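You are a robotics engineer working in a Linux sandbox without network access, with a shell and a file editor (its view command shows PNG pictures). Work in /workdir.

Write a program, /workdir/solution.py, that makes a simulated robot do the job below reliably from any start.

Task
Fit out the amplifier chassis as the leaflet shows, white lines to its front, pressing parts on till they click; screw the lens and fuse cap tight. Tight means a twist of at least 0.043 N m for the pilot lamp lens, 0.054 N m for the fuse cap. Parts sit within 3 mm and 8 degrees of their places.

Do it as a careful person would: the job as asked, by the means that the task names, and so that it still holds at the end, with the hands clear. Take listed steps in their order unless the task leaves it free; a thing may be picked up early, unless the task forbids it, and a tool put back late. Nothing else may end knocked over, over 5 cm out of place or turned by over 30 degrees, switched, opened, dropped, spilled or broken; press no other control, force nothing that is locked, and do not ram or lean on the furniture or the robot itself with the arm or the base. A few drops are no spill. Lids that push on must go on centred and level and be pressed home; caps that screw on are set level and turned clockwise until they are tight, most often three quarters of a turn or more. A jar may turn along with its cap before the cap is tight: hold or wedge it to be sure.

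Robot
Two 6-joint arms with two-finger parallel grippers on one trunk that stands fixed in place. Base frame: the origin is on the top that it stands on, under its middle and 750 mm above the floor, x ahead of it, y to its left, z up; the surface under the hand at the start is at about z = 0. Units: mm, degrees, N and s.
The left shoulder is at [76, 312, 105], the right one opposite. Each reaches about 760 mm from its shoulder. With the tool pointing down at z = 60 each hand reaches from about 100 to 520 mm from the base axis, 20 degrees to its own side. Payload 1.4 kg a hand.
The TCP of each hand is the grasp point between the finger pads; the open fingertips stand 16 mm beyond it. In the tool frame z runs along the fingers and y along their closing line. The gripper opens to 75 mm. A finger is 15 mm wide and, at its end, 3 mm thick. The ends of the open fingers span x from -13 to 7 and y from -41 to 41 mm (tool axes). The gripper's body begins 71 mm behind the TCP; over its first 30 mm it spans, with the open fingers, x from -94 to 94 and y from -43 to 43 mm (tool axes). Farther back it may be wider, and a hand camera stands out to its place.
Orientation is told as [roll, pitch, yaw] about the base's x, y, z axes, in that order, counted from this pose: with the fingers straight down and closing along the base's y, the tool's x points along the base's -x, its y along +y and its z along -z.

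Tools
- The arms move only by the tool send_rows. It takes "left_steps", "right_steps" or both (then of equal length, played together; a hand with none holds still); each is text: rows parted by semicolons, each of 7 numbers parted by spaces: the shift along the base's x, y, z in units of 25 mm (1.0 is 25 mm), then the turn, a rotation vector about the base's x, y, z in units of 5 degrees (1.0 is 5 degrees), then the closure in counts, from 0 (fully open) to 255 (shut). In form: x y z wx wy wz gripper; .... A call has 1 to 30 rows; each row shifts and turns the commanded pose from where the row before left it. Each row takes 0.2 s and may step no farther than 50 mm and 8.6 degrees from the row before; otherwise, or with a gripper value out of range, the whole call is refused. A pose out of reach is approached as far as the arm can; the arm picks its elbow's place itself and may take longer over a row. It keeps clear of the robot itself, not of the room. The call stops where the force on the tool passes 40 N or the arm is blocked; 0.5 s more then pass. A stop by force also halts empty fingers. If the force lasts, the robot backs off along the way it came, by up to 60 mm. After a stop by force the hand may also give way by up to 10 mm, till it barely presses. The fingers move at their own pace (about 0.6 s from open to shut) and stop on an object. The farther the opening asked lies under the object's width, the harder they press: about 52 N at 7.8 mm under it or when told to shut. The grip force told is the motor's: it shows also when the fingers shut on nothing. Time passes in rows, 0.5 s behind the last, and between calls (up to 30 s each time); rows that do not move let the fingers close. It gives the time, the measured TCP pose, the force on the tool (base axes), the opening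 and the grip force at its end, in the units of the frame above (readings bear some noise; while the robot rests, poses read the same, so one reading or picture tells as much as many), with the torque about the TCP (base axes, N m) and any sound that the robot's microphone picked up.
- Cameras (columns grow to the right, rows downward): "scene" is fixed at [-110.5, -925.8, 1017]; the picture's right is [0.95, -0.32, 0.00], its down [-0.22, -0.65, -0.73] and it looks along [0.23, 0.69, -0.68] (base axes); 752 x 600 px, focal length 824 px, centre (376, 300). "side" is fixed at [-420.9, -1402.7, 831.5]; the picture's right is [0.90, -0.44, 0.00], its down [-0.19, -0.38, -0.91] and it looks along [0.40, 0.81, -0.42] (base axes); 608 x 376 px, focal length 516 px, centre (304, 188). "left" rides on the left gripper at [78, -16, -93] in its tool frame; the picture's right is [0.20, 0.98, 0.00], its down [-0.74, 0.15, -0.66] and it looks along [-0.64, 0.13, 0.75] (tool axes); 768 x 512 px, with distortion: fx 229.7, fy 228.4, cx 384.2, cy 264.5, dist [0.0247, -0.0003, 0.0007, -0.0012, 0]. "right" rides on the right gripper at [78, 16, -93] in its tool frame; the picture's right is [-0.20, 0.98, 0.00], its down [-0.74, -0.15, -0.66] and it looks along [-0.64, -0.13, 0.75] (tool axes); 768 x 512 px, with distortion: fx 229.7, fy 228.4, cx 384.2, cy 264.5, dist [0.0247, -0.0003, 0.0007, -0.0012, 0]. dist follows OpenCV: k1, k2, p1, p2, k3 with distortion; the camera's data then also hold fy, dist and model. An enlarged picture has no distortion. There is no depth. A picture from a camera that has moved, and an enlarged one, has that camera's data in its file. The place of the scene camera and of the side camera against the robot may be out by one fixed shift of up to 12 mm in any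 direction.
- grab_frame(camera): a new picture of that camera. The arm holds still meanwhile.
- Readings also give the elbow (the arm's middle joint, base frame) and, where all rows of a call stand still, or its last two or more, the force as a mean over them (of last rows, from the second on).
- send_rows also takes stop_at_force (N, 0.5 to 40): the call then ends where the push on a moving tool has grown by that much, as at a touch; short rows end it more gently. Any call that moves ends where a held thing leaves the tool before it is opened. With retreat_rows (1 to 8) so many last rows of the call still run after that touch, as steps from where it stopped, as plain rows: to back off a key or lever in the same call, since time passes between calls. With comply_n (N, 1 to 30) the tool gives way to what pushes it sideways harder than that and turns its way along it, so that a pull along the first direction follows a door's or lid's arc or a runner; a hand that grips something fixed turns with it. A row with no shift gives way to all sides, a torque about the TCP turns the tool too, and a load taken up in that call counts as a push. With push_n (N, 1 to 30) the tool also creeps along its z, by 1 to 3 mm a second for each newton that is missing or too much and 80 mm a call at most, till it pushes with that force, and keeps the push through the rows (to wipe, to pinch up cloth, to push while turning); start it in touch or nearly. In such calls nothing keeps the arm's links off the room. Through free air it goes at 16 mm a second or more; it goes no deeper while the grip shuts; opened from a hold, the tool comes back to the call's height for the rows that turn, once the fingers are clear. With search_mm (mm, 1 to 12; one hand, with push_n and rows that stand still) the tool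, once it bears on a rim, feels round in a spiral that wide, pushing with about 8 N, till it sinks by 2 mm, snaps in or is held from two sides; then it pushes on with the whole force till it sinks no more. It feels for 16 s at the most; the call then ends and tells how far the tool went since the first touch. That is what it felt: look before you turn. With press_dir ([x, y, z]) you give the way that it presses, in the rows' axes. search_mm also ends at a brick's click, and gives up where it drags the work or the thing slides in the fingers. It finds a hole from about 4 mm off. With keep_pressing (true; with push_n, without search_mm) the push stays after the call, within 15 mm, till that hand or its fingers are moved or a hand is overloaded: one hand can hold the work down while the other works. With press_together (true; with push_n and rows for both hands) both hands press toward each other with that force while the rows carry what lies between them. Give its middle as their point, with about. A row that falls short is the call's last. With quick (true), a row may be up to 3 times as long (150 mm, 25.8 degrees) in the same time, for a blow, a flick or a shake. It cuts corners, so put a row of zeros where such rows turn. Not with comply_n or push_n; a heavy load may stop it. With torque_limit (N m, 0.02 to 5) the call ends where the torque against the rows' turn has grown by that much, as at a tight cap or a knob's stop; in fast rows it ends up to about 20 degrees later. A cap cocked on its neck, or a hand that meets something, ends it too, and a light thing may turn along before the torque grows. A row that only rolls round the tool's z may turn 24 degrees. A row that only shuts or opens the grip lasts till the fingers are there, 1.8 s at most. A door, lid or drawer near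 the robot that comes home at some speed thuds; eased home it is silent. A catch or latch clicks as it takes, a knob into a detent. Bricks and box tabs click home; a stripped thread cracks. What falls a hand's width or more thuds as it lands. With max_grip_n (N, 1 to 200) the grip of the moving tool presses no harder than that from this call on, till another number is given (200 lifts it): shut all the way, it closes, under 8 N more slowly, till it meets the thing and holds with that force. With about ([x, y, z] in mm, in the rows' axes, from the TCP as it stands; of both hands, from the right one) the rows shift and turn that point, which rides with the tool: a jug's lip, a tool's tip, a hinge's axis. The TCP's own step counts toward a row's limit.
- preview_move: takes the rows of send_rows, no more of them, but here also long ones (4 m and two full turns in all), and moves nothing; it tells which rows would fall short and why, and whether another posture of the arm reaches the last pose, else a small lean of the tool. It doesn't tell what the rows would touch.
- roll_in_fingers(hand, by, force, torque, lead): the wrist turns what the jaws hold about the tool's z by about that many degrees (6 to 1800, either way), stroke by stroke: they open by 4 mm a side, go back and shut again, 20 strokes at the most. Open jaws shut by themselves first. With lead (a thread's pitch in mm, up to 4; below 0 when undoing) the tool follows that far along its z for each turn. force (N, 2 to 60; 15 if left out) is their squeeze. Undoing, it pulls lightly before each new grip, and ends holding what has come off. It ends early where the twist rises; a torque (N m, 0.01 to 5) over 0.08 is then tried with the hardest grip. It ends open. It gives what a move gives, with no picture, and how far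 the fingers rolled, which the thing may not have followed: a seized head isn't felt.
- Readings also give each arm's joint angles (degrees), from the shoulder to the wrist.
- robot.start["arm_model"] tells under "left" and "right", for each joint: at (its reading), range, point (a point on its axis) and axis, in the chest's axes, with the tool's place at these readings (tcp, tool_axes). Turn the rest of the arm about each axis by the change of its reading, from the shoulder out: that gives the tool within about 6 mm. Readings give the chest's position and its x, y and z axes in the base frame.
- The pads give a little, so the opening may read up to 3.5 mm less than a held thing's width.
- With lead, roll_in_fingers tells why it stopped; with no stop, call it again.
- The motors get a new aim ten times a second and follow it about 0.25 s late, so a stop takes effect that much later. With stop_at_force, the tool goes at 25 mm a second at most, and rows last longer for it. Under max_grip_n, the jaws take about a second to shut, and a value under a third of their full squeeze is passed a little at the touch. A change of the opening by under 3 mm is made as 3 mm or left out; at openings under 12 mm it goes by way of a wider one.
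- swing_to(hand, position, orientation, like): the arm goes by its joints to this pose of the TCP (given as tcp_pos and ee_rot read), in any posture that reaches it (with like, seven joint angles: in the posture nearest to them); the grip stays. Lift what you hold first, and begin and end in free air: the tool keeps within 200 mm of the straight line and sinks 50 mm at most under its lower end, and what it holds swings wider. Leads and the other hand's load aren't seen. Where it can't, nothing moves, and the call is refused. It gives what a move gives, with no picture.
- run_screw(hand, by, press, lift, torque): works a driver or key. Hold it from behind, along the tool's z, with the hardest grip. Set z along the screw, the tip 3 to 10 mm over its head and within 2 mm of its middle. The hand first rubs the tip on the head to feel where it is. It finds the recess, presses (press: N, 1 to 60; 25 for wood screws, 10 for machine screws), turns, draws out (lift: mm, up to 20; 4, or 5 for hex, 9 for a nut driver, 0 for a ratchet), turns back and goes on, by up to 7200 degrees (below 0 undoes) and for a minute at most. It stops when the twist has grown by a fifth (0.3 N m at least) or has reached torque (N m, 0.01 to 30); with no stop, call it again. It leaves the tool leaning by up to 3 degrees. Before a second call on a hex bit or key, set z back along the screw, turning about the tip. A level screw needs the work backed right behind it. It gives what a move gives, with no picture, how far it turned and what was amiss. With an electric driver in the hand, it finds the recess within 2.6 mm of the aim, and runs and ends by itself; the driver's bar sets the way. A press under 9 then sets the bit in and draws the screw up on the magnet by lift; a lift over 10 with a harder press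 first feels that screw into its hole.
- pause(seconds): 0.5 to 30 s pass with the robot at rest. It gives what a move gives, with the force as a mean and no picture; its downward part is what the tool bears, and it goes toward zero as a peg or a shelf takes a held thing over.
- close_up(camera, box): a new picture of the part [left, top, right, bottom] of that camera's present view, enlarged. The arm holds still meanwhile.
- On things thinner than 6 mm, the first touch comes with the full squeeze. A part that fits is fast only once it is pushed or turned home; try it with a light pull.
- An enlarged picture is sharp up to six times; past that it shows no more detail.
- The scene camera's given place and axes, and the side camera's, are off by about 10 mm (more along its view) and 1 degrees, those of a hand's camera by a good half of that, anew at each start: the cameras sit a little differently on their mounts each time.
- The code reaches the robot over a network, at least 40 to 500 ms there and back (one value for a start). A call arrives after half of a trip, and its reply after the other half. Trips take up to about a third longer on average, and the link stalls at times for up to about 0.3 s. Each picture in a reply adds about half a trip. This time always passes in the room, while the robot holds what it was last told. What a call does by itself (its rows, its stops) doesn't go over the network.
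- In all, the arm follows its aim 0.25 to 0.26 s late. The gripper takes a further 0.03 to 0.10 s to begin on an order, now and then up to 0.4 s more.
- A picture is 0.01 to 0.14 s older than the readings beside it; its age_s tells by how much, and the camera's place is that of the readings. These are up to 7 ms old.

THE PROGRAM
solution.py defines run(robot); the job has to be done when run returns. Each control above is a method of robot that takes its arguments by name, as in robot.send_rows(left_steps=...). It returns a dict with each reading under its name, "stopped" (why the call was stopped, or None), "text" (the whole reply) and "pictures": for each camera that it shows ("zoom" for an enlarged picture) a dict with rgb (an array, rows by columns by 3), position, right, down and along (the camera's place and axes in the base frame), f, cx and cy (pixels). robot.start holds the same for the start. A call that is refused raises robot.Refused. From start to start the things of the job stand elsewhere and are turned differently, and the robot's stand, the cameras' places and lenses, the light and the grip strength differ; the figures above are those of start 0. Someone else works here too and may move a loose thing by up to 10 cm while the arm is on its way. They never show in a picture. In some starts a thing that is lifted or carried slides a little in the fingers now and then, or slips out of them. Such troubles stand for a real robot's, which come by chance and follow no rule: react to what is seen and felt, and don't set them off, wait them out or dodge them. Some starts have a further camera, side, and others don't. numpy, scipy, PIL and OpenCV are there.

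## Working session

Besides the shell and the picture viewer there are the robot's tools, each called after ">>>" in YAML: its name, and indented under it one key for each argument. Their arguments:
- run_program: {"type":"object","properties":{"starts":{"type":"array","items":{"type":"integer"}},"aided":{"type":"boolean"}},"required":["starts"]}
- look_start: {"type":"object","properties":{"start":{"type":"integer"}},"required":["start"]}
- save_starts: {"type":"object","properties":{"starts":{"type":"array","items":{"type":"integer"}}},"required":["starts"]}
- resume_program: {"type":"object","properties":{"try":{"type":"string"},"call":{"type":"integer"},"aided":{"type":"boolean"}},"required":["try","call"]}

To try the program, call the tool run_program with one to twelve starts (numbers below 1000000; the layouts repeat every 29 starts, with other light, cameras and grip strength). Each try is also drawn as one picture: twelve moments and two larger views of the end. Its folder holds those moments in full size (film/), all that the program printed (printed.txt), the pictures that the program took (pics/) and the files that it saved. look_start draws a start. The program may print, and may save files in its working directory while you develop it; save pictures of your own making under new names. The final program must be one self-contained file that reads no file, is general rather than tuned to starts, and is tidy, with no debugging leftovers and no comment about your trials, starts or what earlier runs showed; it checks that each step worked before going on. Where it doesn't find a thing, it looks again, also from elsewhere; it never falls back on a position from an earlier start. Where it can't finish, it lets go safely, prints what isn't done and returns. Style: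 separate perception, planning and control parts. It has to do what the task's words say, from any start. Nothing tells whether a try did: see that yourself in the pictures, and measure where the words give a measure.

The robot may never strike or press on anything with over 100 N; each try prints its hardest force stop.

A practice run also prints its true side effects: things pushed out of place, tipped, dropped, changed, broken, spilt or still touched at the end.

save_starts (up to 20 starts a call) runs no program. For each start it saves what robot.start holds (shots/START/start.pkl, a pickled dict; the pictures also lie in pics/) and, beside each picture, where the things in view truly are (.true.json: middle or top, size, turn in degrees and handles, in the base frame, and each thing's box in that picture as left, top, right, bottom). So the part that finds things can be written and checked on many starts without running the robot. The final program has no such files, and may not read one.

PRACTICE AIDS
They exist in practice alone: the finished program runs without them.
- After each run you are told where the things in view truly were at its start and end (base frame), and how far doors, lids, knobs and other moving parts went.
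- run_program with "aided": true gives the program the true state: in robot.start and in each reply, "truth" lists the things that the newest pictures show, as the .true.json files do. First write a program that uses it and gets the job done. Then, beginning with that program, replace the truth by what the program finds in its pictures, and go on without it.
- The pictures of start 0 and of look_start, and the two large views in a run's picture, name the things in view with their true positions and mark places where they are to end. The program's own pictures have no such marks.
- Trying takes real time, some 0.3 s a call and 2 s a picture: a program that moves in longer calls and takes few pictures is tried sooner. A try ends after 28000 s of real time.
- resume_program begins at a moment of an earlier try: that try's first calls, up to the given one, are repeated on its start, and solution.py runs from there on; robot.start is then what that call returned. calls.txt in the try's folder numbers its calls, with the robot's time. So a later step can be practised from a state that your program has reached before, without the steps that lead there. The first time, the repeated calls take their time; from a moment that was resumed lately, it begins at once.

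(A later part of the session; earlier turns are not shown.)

```bash
cd /workdir; cat src/j_job.py; cat exp/h.py exp/x3.py exp/x1.py
```

```text
# ======================================================================================
# Control: taking, putting down and fitting the parts
# ======================================================================================

HOVER = 7.0
TIGHT = 0.1  # N m; well over what the lens and the cap need
SCREW_GRIP = {LENS: 18, CAP: 32}
RINGS = ((1, 2.5), (2.5, 4), (4, 5.5), (5.5, 7), (6, 3), (3, 1))  # radii through which a part is rubbed over a rim


class Job:
    def __init__(self, robot):
        self.cell, self.seats = Cell(robot), leaflet()
        self.whim, self.random = 0.0, np.random.default_rng(0)

    # -- choosing

    def planner(self, part, seat, spare=12.0):
        cell = self.cell
        rooms = {arm: Room(cell.things(arm, part) + cell.other(arm).solids(cell.other(arm).rest_posture)) for arm in cell.arms}
        return Planner(rooms, cell.ground, part, seat, self.whim, self.random, spare)

    def loose(self, kind):
        return [part for part in self.cell.parts if part.kind is kind and not part.fitted]

    def choose(self, seat):
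        """The next move toward filling a seat."""
        if not self.loose(seat.kind) and not self.cell.search(seat.kind, self.cell.last_seen[seat.kind], leans=LEANS):
            raise GiveUp(f"no {seat.kind.name} is to be seen")
        move = next_move([self.planner(part, seat) for part in self.loose(seat.kind)])
        for spare in (12.0, 8.0):
            move = move or next_move([self.planner(part, seat, spare).reach_in() for part in self.loose(seat.kind)])
        if move is None:
            raise Setback(f"no way is found to take a {seat.kind.name}")
        return move

    def allows(self, move, tool):
        """Whether the hand that makes a move can be at a pose."""
        arm, cell = move.arm, self.cell
        hand = Clearance(arm.model, Room(cell.things(arm, move.part)), move.opening)
        return arm.kinematics.margin(arm.model.joints(tool)) > 2.5 and hand.of_hand(tool) > -1.5

    # -- taking

    def take(self, move):
        """Grips and lifts the part; False if a close look shows that the move has to be planned anew."""
        arm, part, cell = move.arm, move.part, self.cell
        back = pose(p=-way_back(part.kind, move.grip) * EZ)
        before = Part(part.kind, part.T)
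        cell.rest(cell.other(arm))
        cell.travel(arm, arm.posture(part.T @ move.grip @ back), move.opening)
        if not cell.look_again(arm, part):
            cell.look_round_for(part)
            return False
        if move.seated and part.kind.line and not part.line_seen:
            part.line_hidden = not cell.look_for_line(arm, part)
            return False
        tool = shifted(turned(before.T, rotvec(align(before.axis, part.axis)), before.middle), part.middle - before.middle) @ move.grip
        if (norm(part.middle - before.middle) > 8 or angle_between(part.axis, before.axis) > 12
                or not self.allows(move, tool) or not self.allows(move, move.tool_at_end(inv(tool) @ part.T))):
            return False
        arm.aim = arm.read
        arm.glide(tool @ back)
        if not arm.close_in(tool):
            raise Setback(f"the fingers met something on their way to the {part.kind.name}")
        arm.grip(part, SCREW_GRIP.get(part.kind, 200))
        if not 0.55 * move.gap < arm.gap < 2 * part.kind.radius + 3:
            arm.release(move.opening)
            raise Setback(f"the fingers did not close on the {part.kind.name}")
        part.line_seen, part.line_hidden = part.line_seen and before.tilt < 30, False
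        part.history.append(before.T)
        arm.glide(*way_out(cell.clearance(arm), arm.tool, part), stride=6.0)
        return True

    # -- putting down

    def bring(self, move, height):
        """Carries the part to this height over its place and looks at it; gives the tool's pose for the place."""
        arm = move.arm
        self.cell.travel(arm, arm.posture(shifted(move.tool_at_end(arm.held), height * EZ)))
        self.cell.look_in_hand(arm)
        tool = move.tool_at_end(arm.held)
        if not self.allows(move, tool):
            raise Setback(f"the {move.part.kind.name} has slid in the fingers")
        arm.aim = arm.read
        return tool

    def let_go(self, move, gently=False):
        arm = move.arm
        back = way_back(move.part.kind, inv(arm.held))
        arm.release(move.opening, gently)
        away = arm.aimed @ pose(p=-back * EZ)
        if arm.reaches(away):
            arm.glide(away)
        else:
            self.cell.get_clear(arm)

    def touch_down(self, arm, tool, deepest):
        """Aims at a pose and then ever deeper till the held part bears on something, and leaves it resting there."""
        arm.glide(tool, stride=4.0)
        for depth in range(4, deepest + 1, 4):
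            before = arm.tool[2, 3]
            arm.glide(shifted(tool, -depth * EZ), stride=4.0)
            if arm.tool[2, 3] > before - 2:
                break
        arm.glide(shifted(tool, (arm.tool[2, 3] - tool[2, 3] - 0.3) * EZ))

    def park(self, move):
        self.touch_down(move.arm, self.bring(move, 14.0), 20)
        self.let_go(move, gently=True)

    def put_down(self, arm, seat):
        """Puts a held part down wherever its present hold allows."""
        self.cell.get_clear(arm)
        self.cell.look_in_hand(arm)
        planner = self.planner(arm.part, seat).take_only_by([(arm, inv(arm.held), 0.0)])
        move = next_move([planner], (Planner.upright, Planner.laid_down))
        if move is None:
            raise Setback(f"no place is found for the {arm.part.kind.name}")
        self.park(move)

    # -- fitting

    def slip_past(self, arm, tool_at, rim, doubt):
        """Lowers the held part onto a rim and rubs it round there till it sinks; gives whether it has.

        Its height alone is trusted to tell that only after so many doubtful rings."""
        arm.glide(tool_at(rim - 7), stride=3.5)
        touch = arm.part.T[2, 3]
        for ring, (inner, outer) in enumerate(RINGS):
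            if ring >= doubt and arm.part.T[2, 3] < rim - 3.5:
                break
            spiral = [shifted(tool_at(touch - 2.5), radius * level(45 * i)) for i, radius in enumerate(np.linspace(inner, outer, 24))]
            arm.glide(*spiral, tool_at(touch - 2.5), tool_at(touch - 7), stride=6.0)
            if arm.part.T[2, 3] < touch - 2.7:
                return True
        return arm.part.T[2, 3] < rim - 3.5

    def press_home(self, arm, tool_at, seat):
        """Presses ever harder till the part clicks; gives whether it has."""
        for force in (12, 20, 28, 35, 41, 47):
            if arm.clicked or not arm.press(arm.posture(tool_at(arm.part.T[2, 3])), force):
                break
        arm.glide(tool_at(max(arm.part.T[2, 3], seat.home)))
        return arm.clicked

    def sweep(self, move, tool, seat):
        """How far the open hand can turn about a seat's axis from a pose, backward and forward."""
        arm = move.arm
        hand = Clearance(arm.model, Room(self.cell.things(arm, move.part)), move.opening - 4)

        def free(angle):
            T = turned(tool, angle * EZ, seat.place)
            return arm.kinematics.margin(arm.model.joints(T)) > 5 and hand.of_hand(T) > min(hand.of_hand(tool) - 0.5, 2.0)

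        first, last = (next((angle for angle in range(0, 240 * way, 4 * way) if not free(angle + 4 * way)), 240 * way) for way in (1, -1))
        if first - last < 36:
            raise Setback(f"there is no room to turn the {move.part.kind.name}")
        return first, last

    def screw(self, move, tool_at, seat):
        """Turns the part clockwise, stroke by stroke, till it is tight; gives whether it is."""
        arm, part = move.arm, move.part
        start = arm.part.T[2, 3]
        first, last = self.sweep(move, tool_at(seat.home + 1), seat)
        angle, done = 0.0, 0.0

        def height(done):
            return max(start - seat.lead * done / 360, seat.home)

        def at(angle, done, over=0.0):
            return turned(tool_at(height(done) + over), angle * EZ, seat.place)

        while done < 2400:
            stops = 0
            while angle > last + 8 and stops < 2:
                push = -4.0 if done < 300 else -2.0
                stopped = arm.twist([at(a, done + angle - a, push) for a in np.arange(angle - 6, last - 1, -6)], TIGHT)
                turn = (angle - heading((arm.tool @ inv(tool_at(0)))[:3, 0]) + 30) % 360 - 30
                angle, done = angle - turn, done + turn
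                if not stopped:
                    break
                stops = stops + 1 if turn < 20 else 1
            arm.glide(at(angle, done))
            if stops == 2:
                return done > 300
            arm.release(move.opening - 4)
            arm.glide(*[at(a, done, 3.0) for a in np.linspace(angle, first, math.ceil((first - angle) / 8.2) + 1)], at(first, done))
            arm.settle(at(first, done), 1.0, 2)
            part.T, angle = seat.pose(height(done)), first
            arm.grip(part, SCREW_GRIP[part.kind] * (1 if done < 1400 else 1.5))
        return False

    def lower(self, arm, tool_at, seat):
        self.touch_down(arm, tool_at(seat.home), 4)
        return arm.part.T[2, 3] < seat.home + 4

    def make_fast(self, move, tool_at, seat):
        if seat.lead:
            return self.screw(move, tool_at, seat)
        return (self.press_home if seat.pressed else self.lower)(move.arm, tool_at, seat)

    def is_stuck(self, arm, tool_at):
        """Pulls lightly at the held part; gives whether it stays where it is."""
        height = arm.part.T[2, 3]
        arm.glide(tool_at(height + 8), stride=3.0)
        if arm.part.T[2, 3] > height + 3:
            return False
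        arm.glide(tool_at(height))
        return True

    def grip_anew(self, move, tool_at):
        """Lets a part that is wedged on its seat right itself, and grips it again."""
        arm, part = move.arm, move.part
        arm.release(arm.gap + 6)
        arm.settle(tool_at(part.T[2, 3]))
        arm.grip(part, SCREW_GRIP.get(part.kind, 200))

    def fit(self, move, seat):
        """Brings the held part to its seat and makes it fast there."""
        arm, part = move.arm, move.part
        if seat.lead:
            back = self.sweep(move, move.tool_at_end(arm.held), seat)[0]
            move.place = turned(move.place, (back - 4) * EZ, seat.place)
        for doubt in (1 if seat.lead else 0, len(RINGS)):
            tool = self.bring(move, seat.clear + HOVER - seat.home)
            if part.kind.line and not part.line_seen:
                raise Setback(f"the {part.kind.name}'s white line is not to be seen")

            def tool_at(height):
                return shifted(tool, (height - seat.home) * EZ)

            arm.glide(tool_at(seat.clear + 3))
            arm.settle(tool_at(seat.clear + 3))
            arm.clicked = False
            fast = all(self.slip_past(arm, tool_at, rim, doubt) for rim in seat.rims) and self.make_fast(move, tool_at, seat)
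            if not fast and self.is_stuck(arm, tool_at):
                self.grip_anew(move, tool_at)
                fast = self.make_fast(move, tool_at, seat) or (part.T[2, 3] < seat.home + 2.5 and self.is_stuck(arm, tool_at))
            if fast:
                self.let_go(move)
                part.T, part.fitted = pose(rot(EZ * heading(part.T[:3, 0])), seat.pose(seat.home)[:3, 3]), True
                return self.check(arm, part)
            self.draw_off(arm, tool_at, seat)
        part.line_seen = False
        raise Setback(f"the {part.kind.name} does not go onto the {seat.name}")

    def draw_off(self, arm, tool_at, seat):
        """Lifts the held part off a seat that it has not gone home on."""
        for pull in (0, 12, 24):
            arm.glide(tool_at(seat.clear + HOVER + pull), stride=4.0)
            if arm.part.T[2, 3] > seat.clear - 2:
                return
        arm.glide(tool_at(arm.part.T[2, 3]))
        arm.release(arm.gap + 12)
        raise GiveUp(f"the {seat.kind.name} is stuck on the {seat.name}, but not home")

    def check(self, arm, part):
        """Sees that a part has stayed on its seat; it counts as loose again if it is found elsewhere."""
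        cell = self.cell
        if find_on_seat(part, cell.look_at(arm, part)):
            return
        for lean in LEANS[1:]:
            if cell.aim(arm, part.middle, 190, lean) and find_on_seat(part, cell.look_at(arm, part)):
                return
        known = list(cell.parts)
        cell.look_round_for(part)
        if not any(other.kind is part.kind and norm(other.middle - part.middle) > 12 for other in cell.parts if other not in known):
            cell.parts = known

    # -- the whole job

    def recover(self, seat):
        """Gets both hands empty and into free air after a setback."""
        for arm in self.cell.arms:
            part = arm.part
            if part and arm.gap < 0.5 * arm.held_gap:
                arm.part = None
                self.cell.look_round_for(part)
            elif part:
                self.put_down(arm, seat)
            else:
                self.cell.get_clear(arm)

    def fill(self, seat):
        self.whim, troubled = 0.0, False
        for _ in range(24):
            try:
                if troubled:
                    self.recover(seat)
                troubled = False
                move = self.choose(seat)
                if not self.take(move):
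                    self.whim += 0.2
                elif move.seated:
                    self.fit(move, seat)
                else:
                    self.park(move)
                if move.part.fitted and move.part in self.cell.parts:
                    return
            except Setback as setback:
                print(f"{seat.kind.name}: {setback}")
                self.whim, troubled = self.whim + 0.7, True
        raise GiveUp(f"the {seat.kind.name} could not be fitted")

    def run(self):
        self.cell.unfold()
        for arm in self.cell.arms:
            self.cell.survey(arm)
        for arm in self.cell.arms:
            self.cell.complete_survey(arm)
        while self.seats:
            self.fill(self.seats[0])
            self.seats.pop(0)

    def drop_off(self, arm):
        """Lowers the held part straight down onto whatever is there, and lets go."""
        self.touch_down(arm, arm.tool, 200)
        arm.release(arm.gap + 12)
        arm.glide(shifted(arm.aimed, 30 * EZ))

    def finish(self):
        """Lets go safely of what is still held, and takes the hands away."""
        for arm in self.cell.arms:
            steps = [lambda: arm.part and self.put_down(arm, self.seats[0]), lambda: arm.part and self.drop_off(arm),
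                     lambda: self.cell.rest(arm)]
            for step in steps:
                try:
                    step()
                except Setback as setback:
                    print(f"While clearing away: {setback}.")


def run(robot):
    cv2.setNumThreads(1)
    job = Job(robot)
    try:
        job.run()
    except (Setback, GiveUp) as reason:
        print(f"Stopped: {reason}.")
    finally:
        job.finish()
    print("Not done: " + "; ".join(f"{seat.kind.name} on the {seat.name}" for seat in job.seats) if job.seats else "All parts are fitted.")

# ---------------------------------------------------------------- development harness
import resource, pickle, time, builtins, traceback, os
np.set_printoptions(precision=1,suppress=True,linewidth=190)
_out=open('log.txt','w'); _pk=open('views.pkl','wb')
START=int(os.getcwd().split('start')[-1]) if 'start' in os.getcwd() else 0
CYS={0:100,1:200,2:100,3:200,4:200,5:200,6:200,7:50,8:100,9:200,10:100,11:150,12:200,13:200,14:150,15:50,16:100,17:100,18:150,19:200,20:200,21:200,22:200,23:150,24:100,25:100,26:100,27:50,28:150}
NAMES={POWER:'power',RECTIFIER:'rect',CAPACITOR:'filter',PREAMP:'preamp',SHIELD:'tube sh',FUSE:'mains',LENS:'pilot',CAP:'fuse cap',BLACK_KNOB:'ampl',RED_KNOB:'ampl'}
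class H: t=0; calls=0; truth=[]; n=0; job=None; loud=False; t0=time.time()
def log(*a): builtins.print(f'{H.calls:4d} {H.t:5.0f}',*[re.sub(' +',' ',str(x)).replace('[ ','[') if isinstance(x,np.ndarray) else x for x in a],file=_out,flush=True)
def print(*a): log('PRINT',*a); builtins.print(*a)
def usage(): r=resource.getrusage(0); return f'cpu {r.ru_utime+r.ru_stime:.0f} mem {r.ru_maxrss//1024} real {time.time()-H.t0:.0f}'
class Spy:
    def __init__(s,robot): s.robot=robot; s.start=robot.start; s.Refused=robot.Refused
    def __getattr__(s,n):
        f=getattr(s.robot,n)
        def g(**k):
            H.calls+=1
            try: r=f(**k)
            except s.Refused as e: log('   REFUSED',str(e)[:300]); raise
            H.t=r.get('t',H.t)
            if r.get('truth'): H.truth=r['truth']
            if n not in('grab_frame','close_up'):
                x=' | '.join(l for l in r['text'].split('\n') if not l.startswith(('left_','right_','chest','t:','truth')) and l.strip() and 'joints allow' not in l and not l.startswith('stops so far'))
                if x: log('   >',x[:260])
            return r
        return g
def true_of(part):
    ts=[(vec(*t['centre'])-(259.3,CYS[START%29],0),t) for t in H.truth if t['name'].startswith(NAMES[part.kind]) and 'centre' in t]
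    if not ts: return None
    p,t=min(ts,key=lambda x:norm(x[0]-part.middle)); return p,t['yaw']-90,t['tilt']
def tell(part):
    s=f"{part.kind.name[:9]} {re.sub(' +',' ',str(part.middle))} t{part.tilt:.1f}"+(f" l{heading(part.T[:3,0]):.0f}{'' if part.line_seen else '?'}" if part.kind.line else ''); t=true_of(part)
    if t and norm(t[0]-part.middle)<25: s+=f" | err {re.sub(' +',' ',str(part.middle-t[0]))} t{t[2]}"+(f" dl{wrap(heading(part.T[:3,0])-t[1]):.0f}" if part.kind.line and t[2]<30 else '')
    return s
def keep(view,tag,**more):
    d={k:v for k,v in view.__dict__.items() if k!='rgb'}; H.n+=1
    d.update(more,tag=tag,n=H.n,call=H.calls,shot=dict(view.shot.__dict__),truth=H.truth,jpg=cv2.imencode('.jpg',view.rgb[...,::-1],[cv2.IMWRITE_JPEG_QUALITY,95])[1],
             parts=[(p.kind.name,p.T.copy(),p.line_seen,p.fitted) for p in H.job.cell.parts])
    pickle.dump(d,_pk); _pk.flush(); return f'#{H.n}'
class _P(pickle.Pickler):
    def persistent_id(s,o):
        if isinstance(o,Spy): return 'robot'
        if isinstance(o,Kind): return 'kind:'+o.name
        if isinstance(o,Ground): return 'ground'
        if isinstance(o,type) and globals().get(o.__name__) is o and o.__module__==Spy.__module__: return o.__name__
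class _U(pickle.Unpickler):
    def persistent_load(s,n):
        if n.startswith('kind:'): return next(k for k in KINDS if k.name==n[5:])
        return s.spy if n=='robot' else Ground() if n=='ground' else globals()[n]
def checkpoint(): _P(open(f'ck_{H.calls}.pkl','wb')).dump((H.calls,H.job))
def restore(robot,path):
    u=_U(open(path,'rb')); u.spy=Spy(robot); H.calls,H.job=u.load(); return H.job
def hook(owner,name):
    def deco(f):
        old=owner[name] if isinstance(owner,dict) else getattr(owner,name)
        def new(*a,**k): return f(old,*a,**k)
        owner.__setitem__(name,new) if isinstance(owner,dict) else setattr(owner,name,new)
    return deco
def st(arm):
    r=arm.reply; T=arm.tool; A=arm.aimed
    s=f"F{vec(*r[arm.name+'_force'])} Mz{r[arm.name+'_moment'][2]:.2f} gap{arm.gap:.1f} g{r[arm.name+'_gripper_force']:.0f} aim{A[:3,3]-T[:3,3]}"
    return re.sub(' +',' ',(f"foot{arm.part.T[:3,3]} t{arm.part.tilt:.1f} " if arm.part else f"tcp{T[:3,3]} ")+s).replace('[ ','[')
G=globals()
@hook(Cell,'scan_of')
def _(old,cell,arm,whole,view,target,without=None):
    s=old(cell,arm,whole,view,target,without); s.tag=keep(view,'scan',arm=arm.name,target=target,placed=whole.placed,without=next((i for i,p in enumerate(cell.parts) if p is without),None))
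    s.tag+=('' if whole.placed else ' unplaced')+f' cam{norm(whole.eye-arm.model.camera(whole.shot)[:3,3]):.1f}'; return s
@hook(Cell,'overview')
def _(old,cell,arm):
    T=arm.tool; v=old(cell,arm); d=arm.tool[:3,3]-T[:3,3]
    if norm(d)>1.5 and not cell.unseen[arm.name]: log('   model moved',d)
    return v
@hook(G,'find_again')
def _(old,part,scan,ground,others):
    m=part.middle; r=old(part,scan,ground,others); log('  again',scan.tag,r,f'moved {norm(part.middle-m):.1f} like {likeness(part,[scan]):.2f}',tell(part)); pickle.dump(dict(tag='result',n=H.n,kind=part.kind.name,T=part.T),_pk); return r
@hook(G,'find_in_hand')
def _(old,part,tool,scan):
    m=part.middle; r=old(part,tool,scan); log('  inhand',scan.tag,'SLID' if r else '','by',part.middle-m,f'like {likeness(part,[scan]):.2f}',tell(part)); pickle.dump(dict(tag='result',n=H.n,kind=part.kind.name,T=part.T),_pk); return r
@hook(G,'find_on_seat')
def _(old,part,scan):
    r=old(part,scan); log('  onseat',scan.tag,r,f'like {likeness(part,[scan]):.2f}',tell(part)); pickle.dump(dict(tag='result',n=H.n,kind=part.kind.name,T=part.T),_pk); return r
@hook(Cell,'survey')
def _(old,cell,arm):
    n=len(cell.parts); old(cell,arm); log('SURVEY',arm.name,arm.model.x[:6],'missing',{k.name:c for k,c in cell.missing().items() if c and (k in LAID_OUT[arm.name] or k is FUSE)},usage())
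    for p in cell.parts[n:]: log('    ',tell(p),f'sc{p.score:.0f}')
@hook(Cell,'search')
def _(old,cell,kind,near,*a,**k):
    log(' SEARCH',kind.name,near); before=list(cell.parts); r=old(cell,kind,near,*a,**k); log(' searched',r,[tell(p) for p in cell.parts if p not in before]); return r
@hook(Job,'fill')
def _(old,job,seat):
    checkpoint(); log('SEAT',seat.name,seat.kind.name,usage()); old(job,seat)
@hook(Job,'take')
def _(old,job,m):
    tool=m.part.T@m.grip; log(' TAKE',m.arm.name,'SEAT' if m.seated else 'park',f"c{m.cost:.1f}",m.part.middle,f"t{m.part.tilt:.0f} lean{angle_between(m.grip[:3,2],-EZ):.0f} h{m.grip[2,3]:.0f} gap{m.gap:.0f} tool{angle_between(tool[:3,2],-EZ):.0f}>{angle_between((m.place@m.grip)[:3,2],-EZ):.0f} to",m.place[:3,3],f't{angle_between(m.place[:3,2],EZ):.0f}')
    r=old(job,m); log('  taken',r,st(m.arm) if r else ''); return r
@hook(Arm,'grip')
def _(old,arm,part,force):
    T=arm.tool; old(arm,part,force); log('  grip moved',arm.tool[:3,3]-T[:3,3],st(arm))
@hook(Arm,'release')
def _(old,arm,gap,gently=False):
    T=arm.tool; s=st(arm); old(arm,gap,gently); log('  release',s,'moved',arm.tool[:3,3]-T[:3,3])
@hook(Arm,'press')
def _(old,arm,q,force): r=old(arm,q,force); log('  press',force,st(arm),'CLICK' if arm.clicked else ''); return r
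@hook(Arm,'close_in')
def _(old,arm,T,*a):
    n=H.calls; r=old(arm,T,*a); d=(inv(T)@arm.tool)[:3,3]
    if not r or norm(d)>1.5: log('    close_in',r,H.calls-n,d,st(arm))
    return r
@hook(Cell,'get_clear')
def _(old,cell,arm):
    T=arm.tool; old(cell,arm); log('   get_clear',arm.name,arm.tool[:3,3]-T[:3,3])
@hook(Arm,'twist')
def _(old,arm,poses,torque):
    T=arm.tool; r=old(arm,poses,torque); log('  twist',f'{len(poses)*6} got {-heading((arm.tool@inv(T))[:3,0])%360:.0f}',r,st(arm)); return r
@hook(Arm,'glide')
def _(old,arm,*poses,**k):
    old(arm,*poses,**k)
    if H.loud: log('    glide',len(poses),st(arm))
@hook(Arm,'settle')
def _(old,arm,T,*a):
    d=pose_gap(arm.tool,T); n=H.calls; loud,H.loud=H.loud,False; old(arm,T,*a); H.loud=loud; e=pose_gap(arm.tool,T)
    if max(e)>1.2 or H.loud: log(f'    settle {d[0]:.1f}/{d[1]:.1f} > {e[0]:.1f}/{e[1]:.1f} in {H.calls-n}')
for _n in('slip_past','touch_down','is_stuck'):
    @hook(Job,_n)
    def _(old,job,*a,_n=_n):
        H.loud=True
        try: r=old(job,*a)
        finally: H.loud=False
        log('  '+_n,r); return r
@hook(Job,'sweep')
def _(old,*a): r=old(*a); log('  sweep',r); return r
@hook(Cell,'travel')
def _(old,cell,arm,goal,gap=None):
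    t=H.t; old(cell,arm,goal,gap); d=pose_gap(arm.tool,arm.model.tool(goal))
    if d[0]>5 or H.t-t>14: log(f'   travel off {d[0]:.1f}/{d[1]:.1f} {H.t-t:.0f}s',arm.q,goal)
SUBSETS=None
def run(robot):
    cv2.setNumThreads(1); job=H.job=Job(Spy(robot))
    try:
        if SUBSETS: job.seats=[job.seats[i] for i in SUBSETS[START//29%len(SUBSETS)]]
        try: job.run()
        except (Setback,GiveUp) as reason: print(f"Stopped: {reason}.")
        job.finish(); print('LEFT',[s.name for s in job.seats],usage())
    except Exception: log(traceback.format_exc()); builtins.print('EXC')
SUBSETS=None
SUBSETS=[[0,1,2],[4,5,7,8],[10,11,12],[13,14,15,16]]
```

```bash
cd /workdir; cat src/f_paths.py src/g_moves.py
```

```text
# ======================================================================================
# Planning: the arm's shape, clear paths and places to look from
# ======================================================================================

OPEN = 75.0


def finger_edge(z):
    """The x of a finger's sloping edge; its straight edge is at x = 7 and its tip at z = 16."""
    return np.interp(z, (-50, -40, -20, 0, 8, 16), (-95, -68, -44, -24, -13, -8))


@functools.lru_cache(maxsize=None)
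def hand_balls(gap, side):
    """Balls (x, y, z, radius in the tool frame) that fill the fingers, the gripper and its camera."""
    balls = []
    for z in (15.5, 10, 4, -3, -11, -20, -30, -41, -53):
        r = np.interp(z, (-55, -30, -10, 0, 7, 16), (22, 13, 8, 5.5, 4.4, 3)) / 2
        far = finger_edge(z)
        for x in np.linspace(7 - r, far + r, 1 + math.ceil((7 - far - 2 * r) / max(5, 1.6 * r))):
            balls += [(x, s * (gap / 2 + r), z, r) for s in (1, -1)]
    wide = max(45, gap / 2 + 25) - 12
    balls += [(x, y, -77, 12.5) for x in np.linspace(-83, -5, 5) for y in np.linspace(-wide, wide, 6)]
    balls += [(-44, 0, z, 31) for z in (-105, -130, -155, -178)]
    balls += [(-15 + 93 * t, -16 * side * t, -118, 10) for t in np.linspace(0, 1, 7)]
    return np.array(balls + [(88, -16 * side, -103, 20)], float)


@functools.lru_cache(maxsize=None)
def hand_groups(gap, closed_gap, side):
    """The hand's balls, its closed fingertips and the wrist in groups of neighbours.

    The balls are made the larger the farther they are from the fingertips."""
    closed = hand_balls(closed_gap, side)
    balls = np.concatenate([hand_balls(gap, side), closed[closed[:, 2] > 0], [(-44, 0, -225, 42)]])
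    balls[:, 3] += 0.03 * np.maximum(np.hypot(balls[:, 0], balls[:, 2] - 8) - 15, 0)
    groups = [balls]
    while len(groups) < 16:
        group = groups.pop(int(np.argmax([np.ptp(g[:, :3], axis=0).max() * len(g) ** 0.5 for g in groups])))
        along = group[:, np.ptp(group[:, :3], axis=0).argmax()]
        groups += [group[along <= along.mean()], group[along > along.mean()]]
    return np.array([np.resize(group, (max(map(len, groups)), 4)) for group in groups])


class Clearance:
    """How far an arm, with its fingers at a gap and a load (balls in the tool frame), keeps from a room."""

    LEVERS = np.radians(vec(430, 430, 380, 260, 190, 110))

    def __init__(self, model, room, gap, load=None):
        self.model, self.room = model, room
        self.balls = hand_balls(round(gap), model.kinematics.sign_of_side)
        if load is not None:
            self.balls = np.concatenate([self.balls, load])

    def of_hand(self, T):
        return float((self.room.distances(apply(T, self.balls[:, :3])).min(1) - self.balls[:, 3]).min())

    def of_arm(self, q):
        (shoulder, elbow, wrist, root), T = self.model.chain(q)
        links = np.concatenate([np.linspace(elbow, wrist, 7), [(wrist + root) / 2]])
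        clear = self.room.distances(np.concatenate([apply(T, self.balls[:, :3]), links])).min(1)
        clear -= np.concatenate([self.balls[:, 3], np.full(len(links), 38.0)])
        return float(min(clear.min(), 3.5 * self.model.kinematics.folding_margin(q), (root - shoulder) @ level(q[0]) - 45))

    def travel(self, a, b):
        """About the farthest that any point of the hand goes between two postures."""
        return norm((b - a) * self.LEVERS)


def plan_path(clearance, start, goal, margin=16.0):
    """Postures from start to goal, clear of the room between each and the next; None if none are found.

    Close to either end the path may come as near to things as that end does."""
    ends = [(q, min(clearance.of_arm(q) - 1.0, margin)) for q in (start, goal)]

    def spare(q):
        wanted = min([margin] + [clear + 0.2 * clearance.travel(q, end) for end, clear in ends])
        return clearance.of_arm(q) - wanted

    def reach(a, b):
        """How much of the way from a to b is free."""
        length, done = clearance.travel(a, b), 0.0
        room = spare(a)
        while done < length:
            ahead = min(length, done + max(7.0, 0.8 * room))
            room = spare(a + (b - a) * ahead / length)
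            if room < 0:
                return done / length
            done = ahead
        return 1.0

    if reach(start, goal) == 1.0:
        return [start, goal]
    random = np.random.default_rng(0)
    kinematics = clearance.model.kinematics
    low = np.maximum(np.minimum(start, goal) - (25, 35, 45, 50, 30, 50), kinematics.low + 5)
    high = np.minimum(np.maximum(start, goal) + (25, 12, 20, 20, 30, 50), kinematics.high - 5)
    trees = [[[start]], [[goal]]]
    ceiling = max(kinematics.forward(start)[2, 3], kinematics.forward(goal)[2, 3], 140.0) + 40
    for attempt in range(500):
        target, tips = min(random.uniform(low, high, (8, 6)), key=lambda q: max(kinematics.forward(q)[2, 3], ceiling + attempt / 2)), []
        for tree in trees[::1 if attempt % 2 else -1]:
            branch = min(tree, key=lambda path: clearance.travel(path[-1], target))
            share = reach(branch[-1], target)
            if share == 0:
                break
            target = branch[-1] + (target - branch[-1]) * (share if share == 1 else 0.85 * share)
            tree.append(branch + [target])
            tips.append(share)
        if len(tips) == 2 and tips[1] == 1.0:
            return shorten(trees[0][-1] + trees[1][-1][-2::-1], clearance, reach, random)
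    return None


def shorten(path, clearance, reach, random):
    """Drops corners of a path and draws the others in, as far as it stays clear."""
    for attempt in range(12):
        i = 1
        while i < len(path) - 1:
            before, corner, after = path[i - 1:i + 2]
            if attempt % 4 == 0 and reach(before, after) == 1.0:
                del path[i]
                continue
            middle = before + (after - before) * random.uniform(0.2, 0.8)
            drawn = corner + (middle - corner) * random.uniform(0.0, 0.7, 6)
            if reach(before, drawn) == 1.0 and reach(drawn, after) == 1.0:
                path[i] = drawn
            i += 1
    return path


def way_clear(clearance, q):
    """Where the tool gets farthest from things by a short straight move, without first coming nearer to them."""
    model, kinematics = clearance.model, clearance.model.kinematics
    tool, start = model.tool(q), clearance.of_arm(q)
    best, merit = tool, min(start, 18.0)
    for main in (-tool[:3, 2], EZ):
        for way in [main] + [unit(main + aside * level(a)) for aside in (0.35, 1.0, 4.0) for a in range(0, 360, 45)]:
            for far in range(5, 76, 5):
                T = shifted(tool, far * way)
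                posture = model.joints(T)
                if kinematics.margin(posture) < min(kinematics.margin(q), 1.0) or clearance.of_arm(posture) < min(start, 4.0) - 1.2:
                    break
                worth = min(clearance.of_arm(posture), 18.0) - far / 40 - 2 * norm(way - main)
                best, merit = max((best, merit), (T, worth), key=lambda option: option[1])
    return best


def way_out(clearance, tool, part, rise=25.0):
    """The tool's poses that lift a part it has just gripped, drawing it out sideways first if that is clearer."""
    if part.tilt < 60:
        return [shifted(tool, rise * part.axis)]

    def squeeze(aside):
        steps = [aside * share for share in (0.3, 0.6, 1)] + [aside + rise * share * EZ for share in (0.2, 0.5, 1)]
        return sum(max(0.0, 1.5 - clearance.of_hand(shifted(tool, step))) for step in steps) + norm(aside) / 20

    aside = min([0 * EZ] + [far * level(a) + 0.5 * EZ for far in (5, 12, 25, 38, 50) for a in range(0, 360, 30)], key=squeeze)
    return [shifted(tool, aside), shifted(tool, aside + rise * EZ)]


def tool_turns(tilts, yaw_step):
    """Orientations of the tool: pointing down or leaning by these angles, at every heading."""
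    leans = [rot(level(a) * tilt) for tilt in tilts for a in range(0, 360, 45 if tilt else 360)]
    return np.array([lean @ rot(EZ * yaw) @ TOOL_DOWN for lean in leans for yaw in range(0, 360, yaw_step)])


LOOKING_TURNS = tool_turns((0, 10, 20, 30, 42), 15)


def viewpoint(clearance, now, eye, target, margin=22.0, heading_wanted=None):
    """A clear posture, close to the present one, with the camera at eye and the target well in its picture."""
    model = clearance.model
    lens = vec(CAMERA_AT[0], -16 * model.kinematics.sign_of_side, CAMERA_AT[2])
    way = unit(target - eye) @ LOOKING_TURNS
    down = np.degrees(np.arctan2(-way[:, 0], way[:, 2]))
    across = np.degrees(np.arcsin(way[:, 1]))
    off_centre = np.hypot((down - 14) / 9, across / 22)
    poses = np.array([pose(R, eye - R @ lens) for R in LOOKING_TURNS[off_centre < 1]]).reshape(-1, 4, 4)
    postures = model.rough_joints(poses)
    cost = np.linalg.norm((postures - now) * clearance.LEVERS, axis=1) + 110 * off_centre[off_centre < 1]
    if heading_wanted is not None:
        cost += 8 * np.abs(wrap(np.degrees(np.arctan2(-poses[:, 1, 0], -poses[:, 0, 0])) - heading_wanted))
    reached = model.kinematics.margin(postures) > 5
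    return next((q for q in postures[reached][np.argsort(cost[reached])][:40] if clearance.of_arm(q) > margin), None)


# ======================================================================================
# Planning: the next move for a part. It goes to its seat if one hold suits both ends. Else it
# is stood upright where a hand can take it from above, or first laid down where that can be done.
# All costs are in the same units, of which one more move costs MOVE.
# ======================================================================================

MOVE = 12.0
ROLL = 9.0  # how far a part may roll when it is laid down
SPINS = np.arange(0, 360, 15)
TURNS = np.array([pose(rot(EZ * angle)) for angle in SPINS])
SUMS = (np.arange(len(SPINS))[:, None] + np.arange(len(SPINS))) % len(SPINS)


def grips_at(spin, lean, height, deep, aside):
    """Poses of the tool in a part's frame: it leans from the part's axis, and the axis at this
    height passes so deep beyond the TCP and so far aside from it."""
    grips = np.tile(np.eye(4), (len(spin), 1, 1))
    grips[:, :3, :3] = Rotation.from_euler("ZY", np.column_stack([spin, lean]), degrees=True).as_matrix() @ TOOL_DOWN
    grips[:, :3, 3] = np.outer(height, EZ) + np.einsum("nij,nj->ni", grips[:, :3, :3], np.column_stack([1 + 0 * deep, aside, -deep]))
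    return grips


class Holds:
    """Ways to hold a kind of part, short of a turn round its axis.

    For each: the tool's pose in the part's frame, how far it leans from the axis, the gap and a
    cost, which is infinite if the pads would not bear."""

    def __init__(self, kind, grips):
        heights = np.arange(0.25, kind.length, 0.5)
        x, _, z = np.einsum("nji,nhj->inh", grips[:, :3, :3], np.outer(heights, EZ) - grips[:, None, :3, 3])
        radii, nearby = (kind.girth(heights) * ((z < 16 + spare) & (x < 7 + spare) & (x > finger_edge(z) - spare)) for spare in (0, 2.5))
        touched = (radii > radii.max(1, keepdims=True) - 0.5) & (radii > 0)
        count = np.maximum(touched.sum(1), 1)
        deep = np.where(touched, z, 16).min(1)
        self.grips, self.gaps = grips, 2 * radii.max(1)
        self.leans = np.round(np.degrees(np.arccos(np.clip(-grips[:, 2, 2], -1, 1))))
        self.costs = 60 / np.minimum(count, 50) + 5 * (self.gaps < 1.4 * kind.radius) + 4 * (2 * nearby.max(1) > self.gaps + 1)
        self.costs += (self.leans > 30) * (np.abs(touched @ heights / count - kind.length / 2) / 25 + 0.15 * np.maximum(deep - 6, 0))
        self.costs[(count < 8) | (z.min(1) < -48) | (deep > 13.2) | (np.where(touched, z, -99).max(1) < 4)] = np.inf


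@functools.lru_cache(maxsize=None)
def usual_grips(kind):
    rows = []
    for lean in [0] + [sign * lean for lean in (12, 25, 40, 50, 57, 66, 78, 90, 105, 120, 135) for sign in (1, -1)]:
        step = 7.0 if kind.length > 35 else 3.0 if abs(lean) > 30 else 1.5
        rows += [(0, lean, height, deep, 0) for height in np.arange(kind.length - 2, 2, -step) for deep in (11, 6.5)[:1 + (abs(lean) > 30)]]
    grips = grips_at(*np.array(rows).T)
    return grips[np.isfinite(Holds(kind, grips).costs)]


def way_back(kind, grip):
    """How far the tool has to draw back from a grip for its fingertips to be well off the part."""
    if angle_between(grip[:3, 2], -EZ) > 30:
        return 38.0
    return kind.length - grip[2, 3] + 16 + 8


class Move:
    """An arm takes a part with the tool at grip, in the part's frame, and brings it to the pose place."""

    def __init__(self, cost, arm=None, part=None, grip=None, gap=0.0, opening=0.0, place=None):
        self.cost, self.arm, self.part, self.grip = cost, arm, part, grip
        self.gap, self.opening, self.place, self.seated = gap, opening, place, False

    def tool_at_end(self, held):
        """The tool's pose that brings the part to its place, if the part has the pose held in the tool frame."""
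        R = self.place[:3, :3]
        if not (self.seated and self.part.kind.line):
            comes = (self.place @ self.grip @ held)[:3, :3]
            R = align(comes[:, 2], R[:, 2]) @ comes
        return pose(R, self.place[:3, 3]) @ inv(held)


def cheapest(moves):
    return min(moves, key=lambda move: move.cost, default=Move(np.inf))


class Planner:
    """Plans for one part and its seat. rooms holds what each arm has to keep clear of.

    whim spreads the costs at random, so that a move that has failed need not be chosen again."""

    def __init__(self, rooms, ground, part, seat, whim, random, spare=12.0):
        self.rooms, self.ground, self.part, self.seat, self.kind = rooms, ground, part, seat, part.kind
        self.opening, self.whim, self.random = 2 * part.kind.radius + spare, whim, random
        self.holds, self.takes = Holds(part.kind, usual_grips(part.kind)), {}
        straight = np.flatnonzero(self.holds.leans <= (0 if seat.lead else 12 if seat.pressed else 25 if part.tilt < 30 else 66))
        self.fits = {arm: self._fits(arm, straight) for arm in rooms}
        self.least_fit = min(fit.min(initial=3 * MOVE) for _, fit in self.fits.values())

    def room_for_hand(self, arm, tools):
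        """For poses of the open hand: how far the joints keep from their limits, and the hand from the room."""
        margin = arm.kinematics.margin(arm.model.rough_joints(tools))
        groups = hand_groups(round(self.opening), round(2 * self.kind.radius - 1), arm.kinematics.sign_of_side)
        clear = np.full(margin.shape, -99.0)
        clear[margin > 0] = self.rooms[arm].least_distance(tools[margin > 0], groups, 6.0)
        return margin, clear

    def _strain(self, arm, tools, among):
        """The cost of having the open hand at each of these poses; infinite where it cannot be."""
        tools, strain = tools[among], np.full(among.shape, np.inf)
        margin, clear = self.room_for_hand(arm, tools)
        stretch = np.maximum(np.linalg.norm(tools[:, :2, 3] - arm.foot[:2], axis=1) - 380, 0)
        ease = 0.25 * np.maximum(13 - margin, 0) + (stretch / 60) ** 2 + np.arccos(np.clip(-tools[:, 2, 2], -1, 1))
        strain[among] = np.where((margin > 5) & (clear > 0.7), 3 / (np.abs(clear) + 0.7) - 0.45, np.inf) + ease
        return strain

    def _table(self, arm, T, chosen, rise=25.0):
        """The costs of the chosen holds (rows) at each turn (columns) on the part at a pose.

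        The hand also has to rise from there and to draw back along its fingers."""
        tools = T @ TURNS @ self.holds.grips[chosen, None]
        back, raised = tools.copy(), tools.copy()
        back[..., 3] -= tools[..., 2] * np.array([way_back(self.kind, grip) for grip in self.holds.grips[chosen]])[:, None, None]
        raised[..., 2, 3] += rise
        margin = np.minimum(*[arm.kinematics.margin(arm.model.rough_joints(poses)) for poses in (back, raised)])
        table = self._strain(arm, tools, margin > 4) + 0.2 * np.maximum(9 - margin, 0)
        return table + 0.3 * self._strain(arm, back, np.isfinite(table)) + self.whim * self.random.random(table.shape)

    def _fits(self, arm, chosen):
        """The holds with which an arm can seat the part, and their costs."""
        seat = self.seat
        table = self._table(arm, seat.pose(seat.home), chosen, seat.clear + 7 - seat.home)
        table += (self.holds.costs + self.holds.leans / 8)[chosen, None]
        if seat.lead:
            beside = [[np.roll(np.isfinite(table), way * step, 1) for step in range(1, 17)] for way in (1, -1)]
            sweep = 15 * np.cumprod(beside, 1).sum((0, 1))
            table += np.where(sweep < 60, np.inf, 1200 / np.maximum(sweep, 1) - 5)
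        elif self.kind.pins[0] and self.kind.line:
            table += 1.5 * (np.abs(wrap(SPINS - 180)) > 50)
        best = np.argsort(table.min(1))[:10]
        best = best[np.isfinite(table[best].min(1))]
        return chosen[best], table[best]

    def _takes(self, arm):
        """The costs of all holds on the part where it is."""
        if arm not in self.takes:
            self.takes[arm] = self._table(arm, self.part.T, np.arange(len(self.holds.costs))) + self.holds.costs[:, None]
        return self.takes[arm]

    def can_be_taken(self):
        return any(np.isfinite(self._takes(arm)).any() for arm in self.rooms)

    def take_only_by(self, offers):
        """Lets the part be taken by these (arm, grip, cost) alone."""
        first = len(self.holds.grips)
        self.holds = Holds(self.kind, np.array([*self.holds.grips] + [grip for _, grip, _ in offers]))
        self.takes = {arm: np.full((len(self.holds.grips), len(SPINS)), np.inf) for arm in self.rooms}
        for row, (arm, _, cost) in enumerate(offers, first):
            self.takes[arm][row, 0] = cost
        return self

    def reach_in(self):
        """For a part that none of the usual holds can get at: seeks the clearest grips between and beside them."""
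        low, high = vec(-180, -135, 2, 8, -4), vec(180, 135, self.kind.length - 2, 13, 4)
        offers = []
        for arm in self.rooms:
            guesses = self.random.uniform(low, high, (12000, 5))
            for step in range(7):
                holds = Holds(self.kind, grips_at(*guesses.T)) if step else None
                tools = self.part.T @ grips_at(*guesses.T)
                margin, clear = self.room_for_hand(arm, tools)
                back = np.minimum(*self.room_for_hand(arm, tools @ pose(p=-30 * EZ))) if step else margin
                costs = -3 * np.minimum(np.minimum(clear, margin - 6), back - 3) + (holds.costs if step else 0)
                best = np.argsort(costs)[:40 if step else 150]
                found = [(arm, grips_at(*guesses[i:i + 1].T)[0], costs[i] + 18) for i in best[:6] if clear[i] > -0.5 and min(margin[i], back[i]) > 0]
                spread = self.random.normal(size=(500, 5)) * (8, 8, 4, 1.5, 1.5) * 0.7 ** step
                guesses = np.concatenate([guesses[best], np.clip(guesses[self.random.choice(best, 500)] + spread, low, high)])
            offers += found
        return self.take_only_by(offers)

    def _move(self, arm, chosen, table, T, future):
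        """The best move to the pose T, or to a turn of it, with the future costs of each turn."""
        if not len(chosen):
            return Move(np.inf)
        total = self._takes(arm)[chosen, :, None] + table[:, SUMS] + future
        row, spin, turn = np.unravel_index(total.argmin(), total.shape)
        hold = chosen[row]
        return Move(total.min(), arm, self.part, TURNS[spin] @ self.holds.grips[hold], self.holds.gaps[hold],
                    self.opening, T @ TURNS[turn])

    def _best_takes(self, arm, count):
        """The cheapest holds on the part where it is, of as many different leans as may be."""
        costs, leans = self._takes(arm).min(1), self.holds.leans
        rank = costs + 0.5 * np.sum((leans == leans[:, None]) & (costs < costs[:, None]), 1)
        best = np.argsort(rank)[:count]
        return best[np.isfinite(costs[best])]

    def to_seat(self):
        if self.part.line_hidden:
            return Move(np.inf)
        turns = np.where(SPINS == 0, 0.0, np.inf if self.kind.line else 0.0)
        move = cheapest(self._move(arm, *self.fits[arm], self.seat.pose(self.seat.home), turns) for arm in self.rooms)
        move.seated = True
        return move

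    def _onward(self, spot):
        """For the part upright at a spot, at each turn: the cost of getting it to its seat from there."""
        costs = np.full(len(SPINS), self.least_fit + 2 * MOVE + norm(spot - self.seat.place) / 25)
        for arm, (chosen, fit) in self.fits.items():
            if len(chosen):
                table = self._table(arm, pose(p=spot), chosen)
                costs = np.minimum(costs, (fit[:, :, None] + table[:, SUMS]).min((0, 1)))
        if not self.kind.line:
            return np.full(len(SPINS), MOVE + costs.min())
        return MOVE + ndimage.gaussian_filter1d(costs, 1 if self.part.line_seen else 2.5, mode="wrap")

    def _spots(self, arm, size, count, along=0 * EX):
        """Free, flat places of this radius in an arm's reach, drawn out both ways along a vector.

        The best come first, each with a cost."""
        spots = np.stack(np.meshgrid(np.arange(-170, 131, 15.0), np.arange(-500, 521, 15.0), [0.0]), -1).reshape(-1, 3)
        spots[:, 2] = self.ground.under(spots)
        ends = [0 * along, along, -along] if along.any() else [along]
        around = self.ground.under(spots[:, None] + np.array([end + (size + 4) * level(a) for end in ends for a in range(0, 360, 30)]))
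        spots = spots[np.all(around == spots[:, 2:], 1) & np.isin(spots[:, 2], (0, MAT_TOP, CHASSIS_TOP))]
        out = np.linalg.norm(spots - arm.foot, axis=1)
        spots = spots[(out > 150) & (out < 480)]
        room = self.rooms[arm]
        beside = np.array([s.T[2, 3] + s.half[2] for s in room.solids]) > spots[:, 2:] + 1
        free = np.min([np.where(beside, room.distances(spots + end + 12 * EZ), np.inf).min(1) for end in ends], 0) - size
        costs = 0.05 * np.maximum(35 - free, 0) + 1.2 * (spots[:, 2] == 0) + 4 * (spots[:, 2] == CHASSIS_TOP)
        costs += np.linalg.norm(spots - self.part.middle, axis=1) / 250 + np.linalg.norm(spots - self.seat.place, axis=1) / 400
        picked = []
        for i in np.argsort(costs)[free[np.argsort(costs)] > 9]:
            if len(picked) < count and all(norm(spots[i] - spot) > 40 for spot, _ in picked):
                picked.append((spots[i], costs[i]))
        return picked

    def upright(self):
        best = Move(np.inf)
        for arm in self.rooms:
            chosen = self._best_takes(arm, 28)
            least = self._takes(arm).min() + MOVE + self.least_fit
            for spot, cost in self._spots(arm, self.kind.radius, 50) if len(chosen) else []:
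                if np.isfinite(best.cost) and cost + least > best.cost - 0.8:
                    break
                table = self._table(arm, pose(p=spot), chosen)
                if np.isfinite(table).any():
                    best = cheapest([best, self._move(arm, chosen, table, pose(p=spot), self._onward(spot) + cost)])
        return best

    def _raisings(self, arm):
        """The holds with which an arm can best stand the part up, and the costs of that."""
        holds = self.holds
        leaning = np.flatnonzero((holds.leans >= 50) & (holds.leans <= 57))
        leaning = leaning[np.argsort(holds.costs[leaning])][:24]
        costs = [self._table(arm, pose(p=spot), leaning).min(1) + cost for spot, cost in self._spots(arm, self.kind.radius, 20)]
        costs = np.min(costs, 0, initial=2 * MOVE) + holds.costs[leaning]
        best = np.argsort(costs)[:8]
        return leaning[best], costs[best]

    def laid_down(self):
        """The best move that leaves the part lying in a new way, so that an arm can stand it up even if it rolls."""
        kind, best = self.kind, Move(np.inf)
        raisings = {arm: self._raisings(arm) for arm in self.rooms}
        for arm, angle in itertools.product(self.rooms, range(0, 360, 30)):
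            chosen, along = self._best_takes(arm, 12), level(angle) * (kind.length - kind.radius) / 2
            for spot, cost in self._spots(arm, kind.radius + ROLL / 2, 12, along) if len(chosen) else []:
                T = placed(kind, spot + kind.radius * EZ, along, EZ).T
                if any(pose_gap(T, was)[0] < 30 and angle_between(along, was[:3, 2]) < 25 for was in self.part.history + [self.part.T]):
                    continue
                move = self._move(arm, chosen, self._table(arm, T, chosen), T, 2.5 * MOVE + cost)
                if move.cost < best.cost - 2:
                    rolled = [shifted(T, aside * level(angle + 90)) for aside in (-ROLL, ROLL)]
                    move.cost += min([2 * MOVE] + [max((self._table(raiser, at, holds).min(1) + costs).min() for at in rolled)
                                                   for raiser, (holds, costs) in raisings.items()])
                    best = cheapest([best, move])
        return best


def next_move(planners, steps=(Planner.to_seat, Planner.upright, Planner.laid_down)):
    """The best move of the first sort that any of these planners finds."""
    for step in steps:
        move = cheapest(step(planner) for planner in planners)
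        if np.isfinite(move.cost):
            return move
    return None
```

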